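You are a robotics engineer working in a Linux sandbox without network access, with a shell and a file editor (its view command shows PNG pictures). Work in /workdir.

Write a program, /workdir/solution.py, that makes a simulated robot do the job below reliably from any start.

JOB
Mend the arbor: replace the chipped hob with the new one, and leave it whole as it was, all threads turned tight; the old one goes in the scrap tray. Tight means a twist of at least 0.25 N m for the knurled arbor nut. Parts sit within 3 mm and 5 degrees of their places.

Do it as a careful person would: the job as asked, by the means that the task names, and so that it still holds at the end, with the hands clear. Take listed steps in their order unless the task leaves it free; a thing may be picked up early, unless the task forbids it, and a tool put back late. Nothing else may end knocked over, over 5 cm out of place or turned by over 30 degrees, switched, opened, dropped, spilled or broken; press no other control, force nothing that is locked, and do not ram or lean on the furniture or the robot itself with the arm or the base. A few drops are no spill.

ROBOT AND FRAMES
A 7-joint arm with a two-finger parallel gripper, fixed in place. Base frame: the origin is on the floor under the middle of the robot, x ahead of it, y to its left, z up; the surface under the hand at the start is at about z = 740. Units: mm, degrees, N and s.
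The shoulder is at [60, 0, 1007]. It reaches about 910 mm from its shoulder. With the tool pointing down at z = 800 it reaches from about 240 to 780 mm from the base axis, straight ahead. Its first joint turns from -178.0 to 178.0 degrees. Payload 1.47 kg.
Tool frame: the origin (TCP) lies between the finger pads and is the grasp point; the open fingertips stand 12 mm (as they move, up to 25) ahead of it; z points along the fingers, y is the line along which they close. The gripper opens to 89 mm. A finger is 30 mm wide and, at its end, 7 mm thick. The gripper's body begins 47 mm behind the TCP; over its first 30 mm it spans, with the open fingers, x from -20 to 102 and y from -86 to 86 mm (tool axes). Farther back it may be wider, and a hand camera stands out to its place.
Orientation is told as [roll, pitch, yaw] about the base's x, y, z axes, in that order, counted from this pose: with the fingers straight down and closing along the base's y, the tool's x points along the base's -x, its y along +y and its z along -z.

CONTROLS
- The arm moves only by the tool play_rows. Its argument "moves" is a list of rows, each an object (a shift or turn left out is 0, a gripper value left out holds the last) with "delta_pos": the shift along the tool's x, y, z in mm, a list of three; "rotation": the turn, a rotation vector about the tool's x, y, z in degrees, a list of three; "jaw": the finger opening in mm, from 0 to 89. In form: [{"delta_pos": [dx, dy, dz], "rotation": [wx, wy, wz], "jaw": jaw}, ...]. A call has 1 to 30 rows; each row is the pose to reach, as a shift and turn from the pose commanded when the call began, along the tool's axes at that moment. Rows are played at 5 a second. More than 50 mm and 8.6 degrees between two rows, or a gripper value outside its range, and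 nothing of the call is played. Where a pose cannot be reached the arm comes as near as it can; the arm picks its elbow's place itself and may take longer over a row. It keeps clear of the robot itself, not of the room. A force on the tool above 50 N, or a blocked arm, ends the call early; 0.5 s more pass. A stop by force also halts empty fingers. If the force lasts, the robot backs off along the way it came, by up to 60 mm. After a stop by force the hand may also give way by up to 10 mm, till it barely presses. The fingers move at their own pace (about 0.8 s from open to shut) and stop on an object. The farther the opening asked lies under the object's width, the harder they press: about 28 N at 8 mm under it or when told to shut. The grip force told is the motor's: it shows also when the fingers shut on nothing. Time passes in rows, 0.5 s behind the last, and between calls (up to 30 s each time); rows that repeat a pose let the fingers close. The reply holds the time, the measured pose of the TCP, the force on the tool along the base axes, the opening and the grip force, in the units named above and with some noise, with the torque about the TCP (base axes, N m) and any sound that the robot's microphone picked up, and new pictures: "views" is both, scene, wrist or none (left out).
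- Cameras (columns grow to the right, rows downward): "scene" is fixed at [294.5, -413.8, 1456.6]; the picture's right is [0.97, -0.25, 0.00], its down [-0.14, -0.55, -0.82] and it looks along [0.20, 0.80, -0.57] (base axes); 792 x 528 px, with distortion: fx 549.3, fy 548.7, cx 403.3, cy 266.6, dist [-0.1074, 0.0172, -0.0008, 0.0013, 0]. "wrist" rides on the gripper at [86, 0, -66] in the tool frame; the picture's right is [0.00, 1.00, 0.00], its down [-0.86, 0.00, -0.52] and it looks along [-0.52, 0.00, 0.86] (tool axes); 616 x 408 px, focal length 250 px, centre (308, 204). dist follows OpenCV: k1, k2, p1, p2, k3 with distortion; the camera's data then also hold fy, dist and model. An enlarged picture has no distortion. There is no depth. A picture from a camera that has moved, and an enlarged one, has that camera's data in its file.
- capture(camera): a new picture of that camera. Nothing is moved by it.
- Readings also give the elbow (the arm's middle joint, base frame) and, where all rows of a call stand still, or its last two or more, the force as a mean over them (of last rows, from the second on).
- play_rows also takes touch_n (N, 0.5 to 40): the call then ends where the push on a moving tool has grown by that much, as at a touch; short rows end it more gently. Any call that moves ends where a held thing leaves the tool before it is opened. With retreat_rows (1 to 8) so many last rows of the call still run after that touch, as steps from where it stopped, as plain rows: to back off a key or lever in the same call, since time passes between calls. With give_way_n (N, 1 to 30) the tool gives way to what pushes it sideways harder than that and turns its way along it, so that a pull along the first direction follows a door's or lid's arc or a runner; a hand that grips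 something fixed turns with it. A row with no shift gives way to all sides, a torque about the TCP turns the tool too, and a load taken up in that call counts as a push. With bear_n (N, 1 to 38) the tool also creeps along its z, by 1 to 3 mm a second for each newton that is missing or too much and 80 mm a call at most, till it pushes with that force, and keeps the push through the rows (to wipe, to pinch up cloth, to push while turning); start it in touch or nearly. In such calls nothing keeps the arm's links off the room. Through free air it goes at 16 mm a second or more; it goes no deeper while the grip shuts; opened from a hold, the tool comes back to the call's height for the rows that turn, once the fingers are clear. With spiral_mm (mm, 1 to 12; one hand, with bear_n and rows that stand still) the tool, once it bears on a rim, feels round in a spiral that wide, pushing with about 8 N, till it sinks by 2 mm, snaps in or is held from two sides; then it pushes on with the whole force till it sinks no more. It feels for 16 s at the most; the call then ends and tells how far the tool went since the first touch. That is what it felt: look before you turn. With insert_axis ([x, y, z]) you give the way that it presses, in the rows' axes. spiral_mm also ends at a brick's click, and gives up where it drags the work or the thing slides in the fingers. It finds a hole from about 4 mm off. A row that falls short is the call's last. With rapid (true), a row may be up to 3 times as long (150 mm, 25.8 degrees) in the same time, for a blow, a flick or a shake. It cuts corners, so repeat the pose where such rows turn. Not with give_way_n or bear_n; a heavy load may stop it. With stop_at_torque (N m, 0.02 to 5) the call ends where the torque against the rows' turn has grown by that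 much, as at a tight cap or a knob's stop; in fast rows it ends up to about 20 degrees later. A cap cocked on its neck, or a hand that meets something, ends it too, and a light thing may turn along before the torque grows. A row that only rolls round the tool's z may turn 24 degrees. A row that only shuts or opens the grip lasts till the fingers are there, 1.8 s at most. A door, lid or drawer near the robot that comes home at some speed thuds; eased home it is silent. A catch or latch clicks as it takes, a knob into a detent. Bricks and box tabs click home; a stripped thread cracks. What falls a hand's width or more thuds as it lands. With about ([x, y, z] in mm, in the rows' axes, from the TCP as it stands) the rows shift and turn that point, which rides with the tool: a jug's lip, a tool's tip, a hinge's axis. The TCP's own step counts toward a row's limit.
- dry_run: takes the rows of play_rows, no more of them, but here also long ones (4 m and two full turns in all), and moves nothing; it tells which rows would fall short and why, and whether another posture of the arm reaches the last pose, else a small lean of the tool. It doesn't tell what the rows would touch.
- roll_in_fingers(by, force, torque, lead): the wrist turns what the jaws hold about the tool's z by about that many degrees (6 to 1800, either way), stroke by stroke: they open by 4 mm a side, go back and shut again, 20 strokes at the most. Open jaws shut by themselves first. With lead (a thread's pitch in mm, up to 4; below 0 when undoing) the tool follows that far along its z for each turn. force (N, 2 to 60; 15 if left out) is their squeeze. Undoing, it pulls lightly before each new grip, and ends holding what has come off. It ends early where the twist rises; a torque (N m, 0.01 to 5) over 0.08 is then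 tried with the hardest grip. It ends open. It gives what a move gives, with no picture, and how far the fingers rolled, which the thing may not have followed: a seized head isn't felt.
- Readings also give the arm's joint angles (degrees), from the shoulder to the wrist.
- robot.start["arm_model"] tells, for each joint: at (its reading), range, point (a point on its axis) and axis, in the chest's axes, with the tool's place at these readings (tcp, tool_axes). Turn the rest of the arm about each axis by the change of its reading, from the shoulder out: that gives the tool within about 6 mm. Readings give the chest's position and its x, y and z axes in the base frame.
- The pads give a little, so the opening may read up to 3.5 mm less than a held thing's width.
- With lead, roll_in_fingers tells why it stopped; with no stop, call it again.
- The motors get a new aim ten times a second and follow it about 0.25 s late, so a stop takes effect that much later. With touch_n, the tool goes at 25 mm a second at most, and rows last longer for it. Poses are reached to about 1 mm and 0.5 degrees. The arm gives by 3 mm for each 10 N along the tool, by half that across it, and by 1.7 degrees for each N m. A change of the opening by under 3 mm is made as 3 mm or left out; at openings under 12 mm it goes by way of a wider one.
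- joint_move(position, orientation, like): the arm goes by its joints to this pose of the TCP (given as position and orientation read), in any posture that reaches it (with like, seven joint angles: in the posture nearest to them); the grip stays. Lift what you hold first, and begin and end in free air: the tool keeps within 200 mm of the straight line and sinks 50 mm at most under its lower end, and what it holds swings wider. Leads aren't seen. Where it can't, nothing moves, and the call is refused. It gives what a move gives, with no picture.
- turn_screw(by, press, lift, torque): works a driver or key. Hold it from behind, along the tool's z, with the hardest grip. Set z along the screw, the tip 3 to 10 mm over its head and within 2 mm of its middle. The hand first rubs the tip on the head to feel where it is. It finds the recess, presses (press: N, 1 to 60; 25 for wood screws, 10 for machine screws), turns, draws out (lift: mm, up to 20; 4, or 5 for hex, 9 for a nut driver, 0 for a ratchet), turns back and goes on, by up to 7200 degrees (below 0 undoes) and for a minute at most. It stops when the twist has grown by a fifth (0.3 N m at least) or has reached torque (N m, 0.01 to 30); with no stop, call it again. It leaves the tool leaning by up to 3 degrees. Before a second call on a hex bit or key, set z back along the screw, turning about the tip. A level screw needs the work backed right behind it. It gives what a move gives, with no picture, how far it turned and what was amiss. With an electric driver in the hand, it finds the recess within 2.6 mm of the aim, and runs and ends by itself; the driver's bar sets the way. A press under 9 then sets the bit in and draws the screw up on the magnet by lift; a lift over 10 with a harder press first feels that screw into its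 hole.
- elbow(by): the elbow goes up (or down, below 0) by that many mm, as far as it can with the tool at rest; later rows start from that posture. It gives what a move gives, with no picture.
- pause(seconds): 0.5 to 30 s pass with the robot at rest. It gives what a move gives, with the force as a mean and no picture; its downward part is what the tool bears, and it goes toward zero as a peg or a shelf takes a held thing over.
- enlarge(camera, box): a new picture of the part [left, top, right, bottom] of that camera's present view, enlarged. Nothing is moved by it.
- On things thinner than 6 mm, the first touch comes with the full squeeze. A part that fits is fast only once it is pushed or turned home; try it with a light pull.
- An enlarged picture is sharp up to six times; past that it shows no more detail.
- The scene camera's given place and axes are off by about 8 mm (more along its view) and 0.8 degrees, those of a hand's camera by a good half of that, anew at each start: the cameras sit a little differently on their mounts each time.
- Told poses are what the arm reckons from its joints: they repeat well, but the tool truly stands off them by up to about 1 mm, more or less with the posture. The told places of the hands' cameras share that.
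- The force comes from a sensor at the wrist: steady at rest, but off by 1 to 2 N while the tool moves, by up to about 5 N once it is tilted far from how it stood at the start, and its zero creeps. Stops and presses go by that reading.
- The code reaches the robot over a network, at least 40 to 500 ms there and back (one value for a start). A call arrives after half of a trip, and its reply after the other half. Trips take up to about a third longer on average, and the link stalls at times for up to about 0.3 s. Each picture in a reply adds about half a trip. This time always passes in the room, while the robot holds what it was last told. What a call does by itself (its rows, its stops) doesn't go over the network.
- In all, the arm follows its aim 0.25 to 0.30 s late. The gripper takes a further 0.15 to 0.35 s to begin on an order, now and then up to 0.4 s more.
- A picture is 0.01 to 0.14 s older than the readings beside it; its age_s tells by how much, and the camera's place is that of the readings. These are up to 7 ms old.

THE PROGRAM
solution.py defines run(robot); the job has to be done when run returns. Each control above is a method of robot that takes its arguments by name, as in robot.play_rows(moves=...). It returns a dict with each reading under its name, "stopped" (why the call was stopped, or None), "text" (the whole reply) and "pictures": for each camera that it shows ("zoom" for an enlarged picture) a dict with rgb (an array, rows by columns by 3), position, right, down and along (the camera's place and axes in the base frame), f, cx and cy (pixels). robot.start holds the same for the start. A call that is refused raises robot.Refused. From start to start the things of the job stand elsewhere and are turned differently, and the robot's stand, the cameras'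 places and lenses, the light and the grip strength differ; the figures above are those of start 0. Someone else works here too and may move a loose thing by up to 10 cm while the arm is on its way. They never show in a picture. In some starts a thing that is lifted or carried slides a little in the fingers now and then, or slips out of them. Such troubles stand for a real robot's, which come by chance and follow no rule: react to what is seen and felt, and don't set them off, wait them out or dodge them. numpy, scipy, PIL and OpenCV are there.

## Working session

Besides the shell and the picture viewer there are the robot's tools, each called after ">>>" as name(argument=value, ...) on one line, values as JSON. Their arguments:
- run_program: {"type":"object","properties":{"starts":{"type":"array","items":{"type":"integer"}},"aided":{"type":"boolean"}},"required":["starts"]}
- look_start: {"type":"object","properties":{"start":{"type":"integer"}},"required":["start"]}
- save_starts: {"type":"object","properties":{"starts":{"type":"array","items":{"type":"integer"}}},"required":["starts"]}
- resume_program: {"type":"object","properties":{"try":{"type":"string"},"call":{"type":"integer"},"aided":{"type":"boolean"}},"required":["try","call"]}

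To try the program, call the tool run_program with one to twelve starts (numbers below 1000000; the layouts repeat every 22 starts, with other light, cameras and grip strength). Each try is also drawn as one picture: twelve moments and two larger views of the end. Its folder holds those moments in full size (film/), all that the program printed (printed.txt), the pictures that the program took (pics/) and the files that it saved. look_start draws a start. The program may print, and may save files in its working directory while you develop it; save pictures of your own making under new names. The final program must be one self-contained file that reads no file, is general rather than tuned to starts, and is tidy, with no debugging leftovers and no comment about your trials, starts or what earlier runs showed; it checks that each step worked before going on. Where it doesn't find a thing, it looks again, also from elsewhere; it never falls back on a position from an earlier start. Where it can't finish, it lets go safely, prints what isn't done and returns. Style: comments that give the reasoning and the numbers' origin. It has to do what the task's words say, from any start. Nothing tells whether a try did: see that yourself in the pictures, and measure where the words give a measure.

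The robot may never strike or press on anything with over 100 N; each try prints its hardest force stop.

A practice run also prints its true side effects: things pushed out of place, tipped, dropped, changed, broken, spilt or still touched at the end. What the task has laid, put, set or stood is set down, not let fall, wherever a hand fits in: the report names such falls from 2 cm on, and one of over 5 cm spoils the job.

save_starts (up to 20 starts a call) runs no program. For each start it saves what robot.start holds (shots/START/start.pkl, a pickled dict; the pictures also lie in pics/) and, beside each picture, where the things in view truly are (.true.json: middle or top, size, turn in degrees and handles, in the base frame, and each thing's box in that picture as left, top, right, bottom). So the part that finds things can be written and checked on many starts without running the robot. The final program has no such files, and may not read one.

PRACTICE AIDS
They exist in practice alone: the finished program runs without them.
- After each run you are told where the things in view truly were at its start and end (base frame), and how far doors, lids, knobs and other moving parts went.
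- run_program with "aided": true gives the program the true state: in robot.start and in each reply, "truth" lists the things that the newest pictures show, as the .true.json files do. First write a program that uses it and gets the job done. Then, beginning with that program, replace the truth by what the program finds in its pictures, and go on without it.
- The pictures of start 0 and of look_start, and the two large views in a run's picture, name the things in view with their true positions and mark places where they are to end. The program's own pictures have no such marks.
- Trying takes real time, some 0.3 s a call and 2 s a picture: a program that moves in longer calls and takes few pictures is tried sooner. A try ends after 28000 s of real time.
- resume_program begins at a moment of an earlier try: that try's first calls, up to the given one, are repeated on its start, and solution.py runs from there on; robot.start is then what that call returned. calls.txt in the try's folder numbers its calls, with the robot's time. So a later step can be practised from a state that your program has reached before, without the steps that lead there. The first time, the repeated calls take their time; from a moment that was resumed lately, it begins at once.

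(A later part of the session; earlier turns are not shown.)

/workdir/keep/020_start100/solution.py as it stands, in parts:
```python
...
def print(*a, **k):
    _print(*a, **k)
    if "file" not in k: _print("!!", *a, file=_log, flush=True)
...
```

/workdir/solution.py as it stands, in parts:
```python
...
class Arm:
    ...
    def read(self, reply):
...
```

>>> run_program(starts=[159,163,164,165,166,167,168,169,170,171,172,173])

```text
start 159: the program ran to its end; ended at 827 s after 451 calls; force stops 0; side effects: none; picture: runs/032_start159/film.png
truly, at the start (base frame, mm): milling arbor middle [660.0, -98.0, 838.0], turned -105.0 degrees; short spacing ring middle [660.0, -98.0, 812.0], turned 165.0 degrees; hob middle [729.0, 100.0, 772.0], turned 147.0 degrees; long spacing ring middle [660.0, -98.0, 869.0], turned 165.0 degrees; running bush middle [660.0, -98.0, 895.0], turned 165.0 degrees; medium spacing ring middle [660.0, -98.0, 918.0], turned 165.0 degrees; knurled arbor nut middle [660.0, -98.0, 936.0], turned -105.0 degrees; chipped hob middle [660.0, -98.0, 838.0], turned 165.0 degrees; scrap tray top [780.0, -340.0, 744.0], turned -83.0 degrees
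truly, at the end (base frame, mm): milling arbor middle [660.0, -98.0, 838.0], turned -105.0 degrees; short spacing ring middle [660.0, -98.0, 812.0], turned 165.0 degrees; hob middle [660.0, -98.0, 838.0], turned 164.0 degrees; long spacing ring middle [660.0, -98.0, 869.0], turned 165.0 degrees; running bush middle [660.0, -98.0, 895.0], turned 165.0 degrees; medium spacing ring middle [660.0, -98.0, 918.0], turned 165.0 degrees; knurled arbor nut middle [660.0, -98.0, 936.0], turned -161.0 degrees; chipped hob middle [778.0, -332.0, 764.0], turned 156.0 degrees; scrap tray top [780.0, -340.0, 744.0], turned -83.0 degrees; urethane spring middle [597.0, -239.0, 770.0], turned -100.0 degrees
The new hob is on, the nut is tightened to 0.46 N m, and the old hob is in the scrap tray.

start 163: the program ran to its end; ended at 768 s after 512 calls; force stops 0; side effects: none; picture: runs/032_start163/film.png
truly, at the start (base frame, mm): milling arbor middle [355.0, 372.0, 838.0], turned -77.0 degrees; short spacing ring middle [355.0, 372.0, 812.0], turned -167.0 degrees; hob middle [379.0, 645.0, 772.0], turned 86.0 degrees; long spacing ring middle [355.0, 372.0, 869.0], turned -167.0 degrees; running bush middle [355.0, 372.0, 895.0], turned -167.0 degrees; medium spacing ring middle [355.0, 372.0, 918.0], turned -167.0 degrees; knurled arbor nut middle [355.0, 372.0, 936.0], turned -77.0 degrees; chipped hob middle [355.0, 372.0, 838.0], turned -167.0 degrees; scrap tray top [624.0, 318.0, 744.0], turned -46.0 degrees
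truly, at the end (base frame, mm): milling arbor middle [355.0, 372.0, 838.0], turned -77.0 degrees; short spacing ring middle [355.0, 371.0, 812.0], turned -167.0 degrees; hob middle [355.0, 372.0, 838.0], turned -167.0 degrees; long spacing ring middle [355.0, 372.0, 869.0], turned -167.0 degrees; running bush middle [355.0, 372.0, 895.0], turned -167.0 degrees; medium spacing ring middle [355.0, 372.0, 918.0], turned -166.0 degrees; knurled arbor nut middle [355.0, 372.0, 936.0], turned -129.0 degrees; chipped hob middle [616.0, 315.0, 764.0], turned 175.0 degrees; scrap tray top [624.0, 318.0, 744.0], turned -46.0 degrees; urethane spring middle [460.0, 277.0, 770.0], turned -63.0 degrees; arbor parts board middle [321.0, 685.0, 746.0], turned -49.0 degrees
new hob: it slipped out of the fingers; looking again
The new hob is on, the nut is tightened to 0.47 N m, and the old hob is in the scrap tray.

start 164: the program ran to its end; ended at 672 s after 462 calls; force stops 0; side effects: none; picture: runs/032_start164/film.png
truly, at the start (base frame, mm): milling arbor middle [609.0, 66.0, 838.0], turned -95.0 degrees; short spacing ring middle [609.0, 66.0, 812.0], turned 175.0 degrees; hob middle [654.0, 380.0, 772.0], turned 118.0 degrees; long spacing ring middle [609.0, 66.0, 869.0], turned 175.0 degrees; running bush middle [609.0, 66.0, 895.0], turned 175.0 degrees; medium spacing ring middle [609.0, 66.0, 918.0], turned 175.0 degrees; knurled arbor nut middle [609.0, 66.0, 936.0], turned -95.0 degrees; chipped hob middle [609.0, 66.0, 838.0], turned 175.0 degrees; scrap tray top [702.0, -142.0, 744.0], turned -83.0 degrees
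truly, at the end (base frame, mm): milling arbor middle [609.0, 66.0, 838.0], turned -95.0 degrees; short spacing ring middle [609.0, 66.0, 812.0], turned 176.0 degrees; hob middle [609.0, 66.0, 838.0], turned 174.0 degrees; long spacing ring middle [609.0, 66.0, 869.0], turned 175.0 degrees; running bush middle [609.0, 66.0, 895.0], turned 175.0 degrees; medium spacing ring middle [609.0, 66.0, 918.0], turned 176.0 degrees; knurled arbor nut middle [609.0, 66.0, 936.0], turned -150.0 degrees; chipped hob middle [700.0, -134.0, 764.0], turned 168.0 degrees; scrap tray top [702.0, -142.0, 744.0], turned -83.0 degrees; urethane spring middle [516.0, -84.0, 770.0], turned -108.0 degrees; scrap tray middle [702.0, -142.0, 755.0], turned -83.0 degrees; arbor parts board middle [708.0, 325.0, 746.0], turned -95.0 degrees
The new hob is on, the nut is tightened to 0.53 N m, and the old hob is in the scrap tray.

start 165: the program ran to its end; ended at 1101 s after 588 calls; force stops 0; side effects: none; picture: runs/032_start165/film.png
truly, at the start (base frame, mm): milling arbor middle [523.0, 416.0, 838.0], turned -15.0 degrees; short spacing ring middle [523.0, 416.0, 812.0], turned -105.0 degrees; hob middle [319.0, 551.0, 772.0], turned 171.0 degrees; long spacing ring middle [523.0, 416.0, 869.0], turned -105.0 degrees; running bush middle [523.0, 416.0, 895.0], turned -105.0 degrees; medium spacing ring middle [523.0, 416.0, 918.0], turned -105.0 degrees; knurled arbor nut middle [523.0, 416.0, 936.0], turned -15.0 degrees; chipped hob middle [523.0, 416.0, 838.0], turned -105.0 degrees; scrap tray top [704.0, 289.0, 744.0], turned -48.0 degrees; urethane spring middle [516.0, 212.0, 770.0], turned -62.0 degrees
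truly, at the end (base frame, mm): milling arbor middle [523.0, 416.0, 838.0], turned -15.0 degrees; short spacing ring middle [523.0, 416.0, 812.0], turned -105.0 degrees; hob middle [523.0, 416.0, 838.0], turned -105.0 degrees; long spacing ring middle [524.0, 416.0, 869.0], turned -106.0 degrees; running bush middle [523.0, 416.0, 895.0], turned -106.0 degrees; medium spacing ring middle [524.0, 416.0, 918.0], turned -106.0 degrees; knurled arbor nut middle [523.0, 416.0, 936.0], turned 14.0 degrees; chipped hob middle [699.0, 293.0, 764.0], turned -120.0 degrees; scrap tray top [704.0, 289.0, 744.0], turned -48.0 degrees; urethane spring middle [516.0, 212.0, 770.0], turned -62.0 degrees; arbor parts board middle [369.0, 616.0, 746.0], turned -45.0 degrees
long ring: it slipped out of the fingers; looking again
nut: it slipped out of the fingers; looking again
The new hob is on, the nut is tightened to 0.48 N m, and the old hob is in the scrap tray.

start 166: the program ran to its end; ended at 737 s after 507 calls; force stops 0; side effects: none; picture: runs/032_start166/film.png
truly, at the start (base frame, mm): milling arbor middle [541.0, 239.0, 838.0], turned -105.0 degrees; short spacing ring middle [541.0, 238.0, 812.0], turned 165.0 degrees; hob middle [580.0, 504.0, 772.0], turned -145.0 degrees; long spacing ring middle [541.0, 239.0, 869.0], turned 165.0 degrees; running bush middle [541.0, 239.0, 895.0], turned 165.0 degrees; medium spacing ring middle [541.0, 239.0, 918.0], turned 165.0 degrees; knurled arbor nut middle [541.0, 239.0, 936.0], turned -105.0 degrees; chipped hob middle [541.0, 239.0, 838.0], turned 165.0 degrees; scrap tray top [572.0, 2.0, 744.0], turned -97.0 degrees
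truly, at the end (base frame, mm): milling arbor middle [541.0, 238.0, 838.0], turned -105.0 degrees; short spacing ring middle [541.0, 238.0, 812.0], turned 165.0 degrees; hob middle [541.0, 239.0, 838.0], turned 165.0 degrees; long spacing ring middle [541.0, 239.0, 869.0], turned 165.0 degrees; running bush middle [541.0, 239.0, 895.0], turned 166.0 degrees; medium spacing ring middle [541.0, 238.0, 918.0], turned 164.0 degrees; knurled arbor nut middle [541.0, 238.0, 936.0], turned -164.0 degrees; chipped hob middle [570.0, 7.0, 764.0], turned 144.0 degrees; scrap tray top [572.0, 2.0, 744.0], turned -97.0 degrees; urethane spring middle [434.0, 103.0, 770.0], turned -105.0 degrees; scrap tray middle [572.0, 2.0, 755.0], turned -97.0 degrees; arbor parts board middle [623.0, 462.0, 746.0], turned -92.0 degrees
bush: the fingers missed it; looking again
The new hob is on, the nut is tightened to 0.43 N m, and the old hob is in the scrap tray.

start 167: the program ran to its end; ended at 806 s after 501 calls; force stops 0; side effects: none; picture: runs/032_start167/film.png
truly, at the start (base frame, mm): milling arbor middle [534.0, 43.0, 838.0], turned -85.0 degrees; short spacing ring middle [535.0, 43.0, 812.0], turned -175.0 degrees; hob middle [482.0, 206.0, 772.0], turned 76.0 degrees; long spacing ring middle [535.0, 43.0, 869.0], turned -175.0 degrees; running bush middle [535.0, 43.0, 895.0], turned -175.0 degrees; medium spacing ring middle [535.0, 43.0, 918.0], turned -175.0 degrees; knurled arbor nut middle [534.0, 43.0, 936.0], turned -85.0 degrees; chipped hob middle [534.0, 43.0, 838.0], turned -175.0 degrees; scrap tray top [616.0, -140.0, 744.0], turned -73.0 degrees; urethane spring middle [449.0, -119.0, 770.0], turned -97.0 degrees
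truly, at the end (base frame, mm): milling arbor middle [534.0, 43.0, 838.0], turned -85.0 degrees; short spacing ring middle [535.0, 43.0, 812.0], turned -175.0 degrees; hob middle [535.0, 43.0, 838.0], turned -174.0 degrees; long spacing ring middle [535.0, 43.0, 869.0], turned -174.0 degrees; running bush middle [535.0, 43.0, 895.0], turned -174.0 degrees; medium spacing ring middle [535.0, 43.0, 918.0], turned -174.0 degrees; knurled arbor nut middle [534.0, 43.0, 936.0], turned -141.0 degrees; chipped hob middle [616.0, -136.0, 764.0], turned 168.0 degrees; scrap tray top [616.0, -140.0, 744.0], turned -73.0 degrees; urethane spring middle [449.0, -119.0, 770.0], turned -97.0 degrees; arbor parts board middle [582.0, 300.0, 746.0], turned -91.0 degrees; scrap tray middle [616.0, -140.0, 755.0], turned -73.0 degrees; arbor leaflet middle [880.0, 52.0, 873.0], turned -82.0 degrees
long ring: it slipped out of the fingers; looking again
The new hob is on, the nut is tightened to 0.44 N m, and the old hob is in the scrap tray.

start 168: the program ran to its end; ended at 661 s after 453 calls; force stops 0; side effects: none; picture: runs/032_start168/film.png
truly, at the start (base frame, mm): milling arbor middle [460.0, 448.0, 838.0], turned -109.0 degrees; short spacing ring middle [460.0, 448.0, 812.0], turned 161.0 degrees; hob middle [303.0, 589.0, 772.0], turned -75.0 degrees; long spacing ring middle [460.0, 448.0, 869.0], turned 161.0 degrees; running bush middle [460.0, 448.0, 895.0], turned 161.0 degrees; medium spacing ring middle [460.0, 448.0, 918.0], turned 161.0 degrees; knurled arbor nut middle [460.0, 448.0, 936.0], turned -109.0 degrees; chipped hob middle [460.0, 448.0, 838.0], turned 161.0 degrees; scrap tray top [730.0, 359.0, 744.0], turned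 -52.0 degrees
truly, at the end (base frame, mm): milling arbor middle [460.0, 448.0, 838.0], turned -109.0 degrees; short spacing ring middle [460.0, 448.0, 812.0], turned 161.0 degrees; hob middle [460.0, 448.0, 838.0], turned 162.0 degrees; long spacing ring middle [460.0, 448.0, 869.0], turned 162.0 degrees; running bush middle [460.0, 449.0, 895.0], turned 163.0 degrees; medium spacing ring middle [459.0, 448.0, 918.0], turned 161.0 degrees; knurled arbor nut middle [460.0, 448.0, 936.0], turned -169.0 degrees; chipped hob middle [722.0, 358.0, 764.0], turned 137.0 degrees; scrap tray top [730.0, 359.0, 744.0], turned -52.0 degrees; urethane spring middle [540.0, 308.0, 770.0], turned -59.0 degrees
The new hob is on, the nut is tightened to 0.47 N m, and the old hob is in the scrap tray.

start 169: the program ran to its end; ended at 699 s after 501 calls; force stops 0; side effects: none; picture: runs/032_start169/film.png
truly, at the start (base frame, mm): milling arbor middle [401.0, -378.0, 838.0], turned -178.0 degrees; short spacing ring middle [401.0, -378.0, 812.0], turned 92.0 degrees; hob middle [524.0, -221.0, 767.0], turned 44.0 degrees; long spacing ring middle [401.0, -378.0, 869.0], turned 92.0 degrees; running bush middle [401.0, -378.0, 895.0], turned 92.0 degrees; medium spacing ring middle [401.0, -378.0, 918.0], turned 92.0 degrees; knurled arbor nut middle [401.0, -378.0, 936.0], turned -178.0 degrees; chipped hob middle [401.0, -378.0, 838.0], turned 92.0 degrees; scrap tray top [342.0, -655.0, 744.0], turned -123.0 degrees
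truly, at the end (base frame, mm): milling arbor middle [401.0, -378.0, 838.0], turned -178.0 degrees; short spacing ring middle [401.0, -378.0, 812.0], turned 92.0 degrees; hob middle [401.0, -378.0, 838.0], turned 92.0 degrees; long spacing ring middle [401.0, -378.0, 869.0], turned 92.0 degrees; running bush middle [401.0, -378.0, 895.0], turned 92.0 degrees; medium spacing ring middle [401.0, -378.0, 918.0], turned 92.0 degrees; knurled arbor nut middle [401.0, -378.0, 936.0], turned 122.0 degrees; chipped hob middle [345.0, -653.0, 764.0], turned 77.0 degrees; scrap tray top [342.0, -655.0, 744.0], turned -123.0 degrees; urethane spring middle [297.0, -488.0, 770.0], turned -143.0 degrees; arbor parts board middle [685.0, -277.0, 746.0], turned -135.0 degrees
The new hob is on, the nut is tightened to 0.57 N m, and the old hob is in the scrap tray.

start 170: the program ran to its end; ended at 758 s after 505 calls; force stops 0; side effects: none; picture: runs/032_start170/film.png
truly, at the start (base frame, mm): milling arbor middle [639.0, 284.0, 838.0], turned -31.0 degrees; short spacing ring middle [639.0, 284.0, 812.0], turned -121.0 degrees; hob middle [410.0, 363.0, 772.0], turned -108.0 degrees; long spacing ring middle [639.0, 284.0, 869.0], turned -121.0 degrees; running bush middle [639.0, 284.0, 895.0], turned -121.0 degrees; medium spacing ring middle [639.0, 284.0, 918.0], turned -121.0 degrees; knurled arbor nut middle [639.0, 284.0, 936.0], turned -31.0 degrees; chipped hob middle [639.0, 284.0, 838.0], turned -121.0 degrees; scrap tray top [761.0, 75.0, 744.0], turned -87.0 degrees
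truly, at the end (base frame, mm): milling arbor middle [639.0, 284.0, 838.0], turned -31.0 degrees; short spacing ring middle [639.0, 284.0, 812.0], turned -121.0 degrees; hob middle [639.0, 284.0, 838.0], turned -121.0 degrees; long spacing ring middle [639.0, 284.0, 869.0], turned -120.0 degrees; running bush middle [639.0, 284.0, 895.0], turned -121.0 degrees; medium spacing ring middle [639.0, 284.0, 918.0], turned -119.0 degrees; knurled arbor nut middle [639.0, 284.0, 936.0], turned -88.0 degrees; chipped hob middle [761.0, 79.0, 764.0], turned -138.0 degrees; scrap tray top [761.0, 75.0, 744.0], turned -87.0 degrees; urethane spring middle [583.0, 70.0, 770.0], turned -64.0 degrees; arbor parts board middle [459.0, 471.0, 746.0], turned -42.0 degrees
bush: it slipped out of the fingers; looking again
long ring: the fingers missed it; looking again
The new hob is on, the nut is tightened to 0.43 N m, and the old hob is in the scrap tray.

start 171: the program ran to its end; ended at 646 s after 449 calls; force stops 0; side effects: none; picture: runs/032_start171/film.png
truly, at the start (base frame, mm): milling arbor middle [567.0, 423.0, 838.0], turned -71.0 degrees; short spacing ring middle [567.0, 423.0, 812.0], turned -161.0 degrees; hob middle [319.0, 492.0, 763.0], turned 70.0 degrees; long spacing ring middle [567.0, 423.0, 869.0], turned -161.0 degrees; running bush middle [567.0, 423.0, 895.0], turned -161.0 degrees; medium spacing ring middle [567.0, 423.0, 918.0], turned -161.0 degrees; knurled arbor nut middle [567.0, 423.0, 936.0], turned -71.0 degrees; chipped hob middle [567.0, 423.0, 838.0], turned -161.0 degrees; scrap tray top [748.0, 269.0, 744.0], turned -39.0 degrees
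truly, at the end (base frame, mm): milling arbor middle [567.0, 423.0, 838.0], turned -71.0 degrees; short spacing ring middle [567.0, 423.0, 812.0], turned -161.0 degrees; hob middle [567.0, 423.0, 838.0], turned -160.0 degrees; long spacing ring middle [567.0, 423.0, 869.0], turned -160.0 degrees; running bush middle [567.0, 423.0, 895.0], turned -160.0 degrees; medium spacing ring middle [567.0, 423.0, 918.0], turned -159.0 degrees; knurled arbor nut middle [567.0, 423.0, 936.0], turned -128.0 degrees; chipped hob middle [743.0, 272.0, 764.0], turned 168.0 degrees; scrap tray top [748.0, 269.0, 744.0], turned -39.0 degrees; urethane spring middle [541.0, 241.0, 770.0], turned -64.0 degrees
The new hob is on, the nut is tightened to 0.46 N m, and the old hob is in the scrap tray.

start 172: the program ran to its end; ended at 744 s after 454 calls; force stops 0; side effects: none; picture: runs/032_start172/film.png
truly, at the start (base frame, mm): milling arbor middle [569.0, 208.0, 838.0], turned -73.0 degrees; short spacing ring middle [569.0, 208.0, 812.0], turned -163.0 degrees; hob middle [622.0, 393.0, 772.0], turned -72.0 degrees; long spacing ring middle [569.0, 208.0, 869.0], turned -163.0 degrees; running bush middle [569.0, 208.0, 895.0], turned -163.0 degrees; medium spacing ring middle [569.0, 208.0, 918.0], turned -163.0 degrees; knurled arbor nut middle [569.0, 208.0, 936.0], turned -73.0 degrees; chipped hob middle [569.0, 208.0, 838.0], turned -163.0 degrees; scrap tray top [568.0, 0.0, 744.0], turned -82.0 degrees
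truly, at the end (base frame, mm): milling arbor middle [569.0, 208.0, 838.0], turned -73.0 degrees; short spacing ring middle [569.0, 208.0, 812.0], turned -163.0 degrees; hob middle [569.0, 208.0, 838.0], turned -164.0 degrees; long spacing ring middle [569.0, 208.0, 869.0], turned -164.0 degrees; running bush middle [569.0, 208.0, 895.0], turned -163.0 degrees; medium spacing ring middle [569.0, 208.0, 918.0], turned -162.0 degrees; knurled arbor nut middle [569.0, 208.0, 936.0], turned -126.0 degrees; chipped hob middle [567.0, 4.0, 764.0], turned -179.0 degrees; scrap tray top [568.0, 0.0, 744.0], turned -82.0 degrees; urethane spring middle [414.0, 63.0, 770.0], turned -104.0 degrees; scrap tray middle [568.0, 0.0, 755.0], turned -82.0 degrees; arbor parts board middle [577.0, 474.0, 746.0], turned -79.0 degrees
The new hob is on, the nut is tightened to 0.47 N m, and the old hob is in the scrap tray.

start 173: the program ran to its end; ended at 765 s after 464 calls; force stops 0; side effects: none; picture: runs/032_start173/film.png
truly, at the start (base frame, mm): milling arbor middle [670.0, 122.0, 838.0], turned -117.0 degrees; short spacing ring middle [670.0, 122.0, 812.0], turned 153.0 degrees; hob middle [441.0, 303.0, 763.0], turned -42.0 degrees; long spacing ring middle [670.0, 122.0, 869.0], turned 153.0 degrees; running bush middle [670.0, 122.0, 895.0], turned 153.0 degrees; medium spacing ring middle [670.0, 122.0, 918.0], turned 153.0 degrees; knurled arbor nut middle [670.0, 122.0, 936.0], turned -117.0 degrees; chipped hob middle [670.0, 122.0, 838.0], turned 153.0 degrees; scrap tray top [648.0, -109.0, 744.0], turned -79.0 degrees
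truly, at the end (base frame, mm): milling arbor middle [670.0, 122.0, 838.0], turned -117.0 degrees; short spacing ring middle [670.0, 122.0, 812.0], turned 153.0 degrees; hob middle [670.0, 122.0, 838.0], turned 153.0 degrees; long spacing ring middle [670.0, 122.0, 869.0], turned 153.0 degrees; running bush middle [670.0, 122.0, 895.0], turned 153.0 degrees; medium spacing ring middle [670.0, 122.0, 918.0], turned 154.0 degrees; knurled arbor nut middle [670.0, 122.0, 936.0], turned 180.0 degrees; chipped hob middle [649.0, -107.0, 764.0], turned 133.0 degrees; scrap tray top [648.0, -109.0, 744.0], turned -79.0 degrees; urethane spring middle [478.0, -16.0, 770.0], turned -99.0 degrees; scrap tray middle [648.0, -109.0, 755.0], turned -79.0 degrees; arbor parts board middle [608.0, 405.0, 746.0], turned -101.0 degrees
The new hob is on, the nut is tightened to 0.43 N m, and the old hob is in the scrap tray.
```

```bash
cd /workdir && md5sum solution.py && wc -l solution.py && python3 -c "import ast;ast.parse(open('solution.py').read());print('parses')" && grep -nE "open\(|truth|imwrite|pickle|np\.load|imread" solution.py | head; ls -d */ ; ls -dt runs/* 2>/dev/null | head -15
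```

```text
6f27596febd568778d0e72dcaddc50ab  solution.py
1695 solution.py
parses
dev/
keep/
pics/
runs/
shots/
src/
src_014/
src_027/
src_028/
src_029/
src_031/
src_032/
start0/
runs/032_start165
runs/032_start159
runs/032_start166
runs/032_start167
runs/032_start172
runs/032_start170
runs/032_start173
runs/032_start163
runs/032_start169
runs/032_start168
runs/032_start164
runs/032_start171
runs/031_start159
runs/031_start155
runs/031_start161
```

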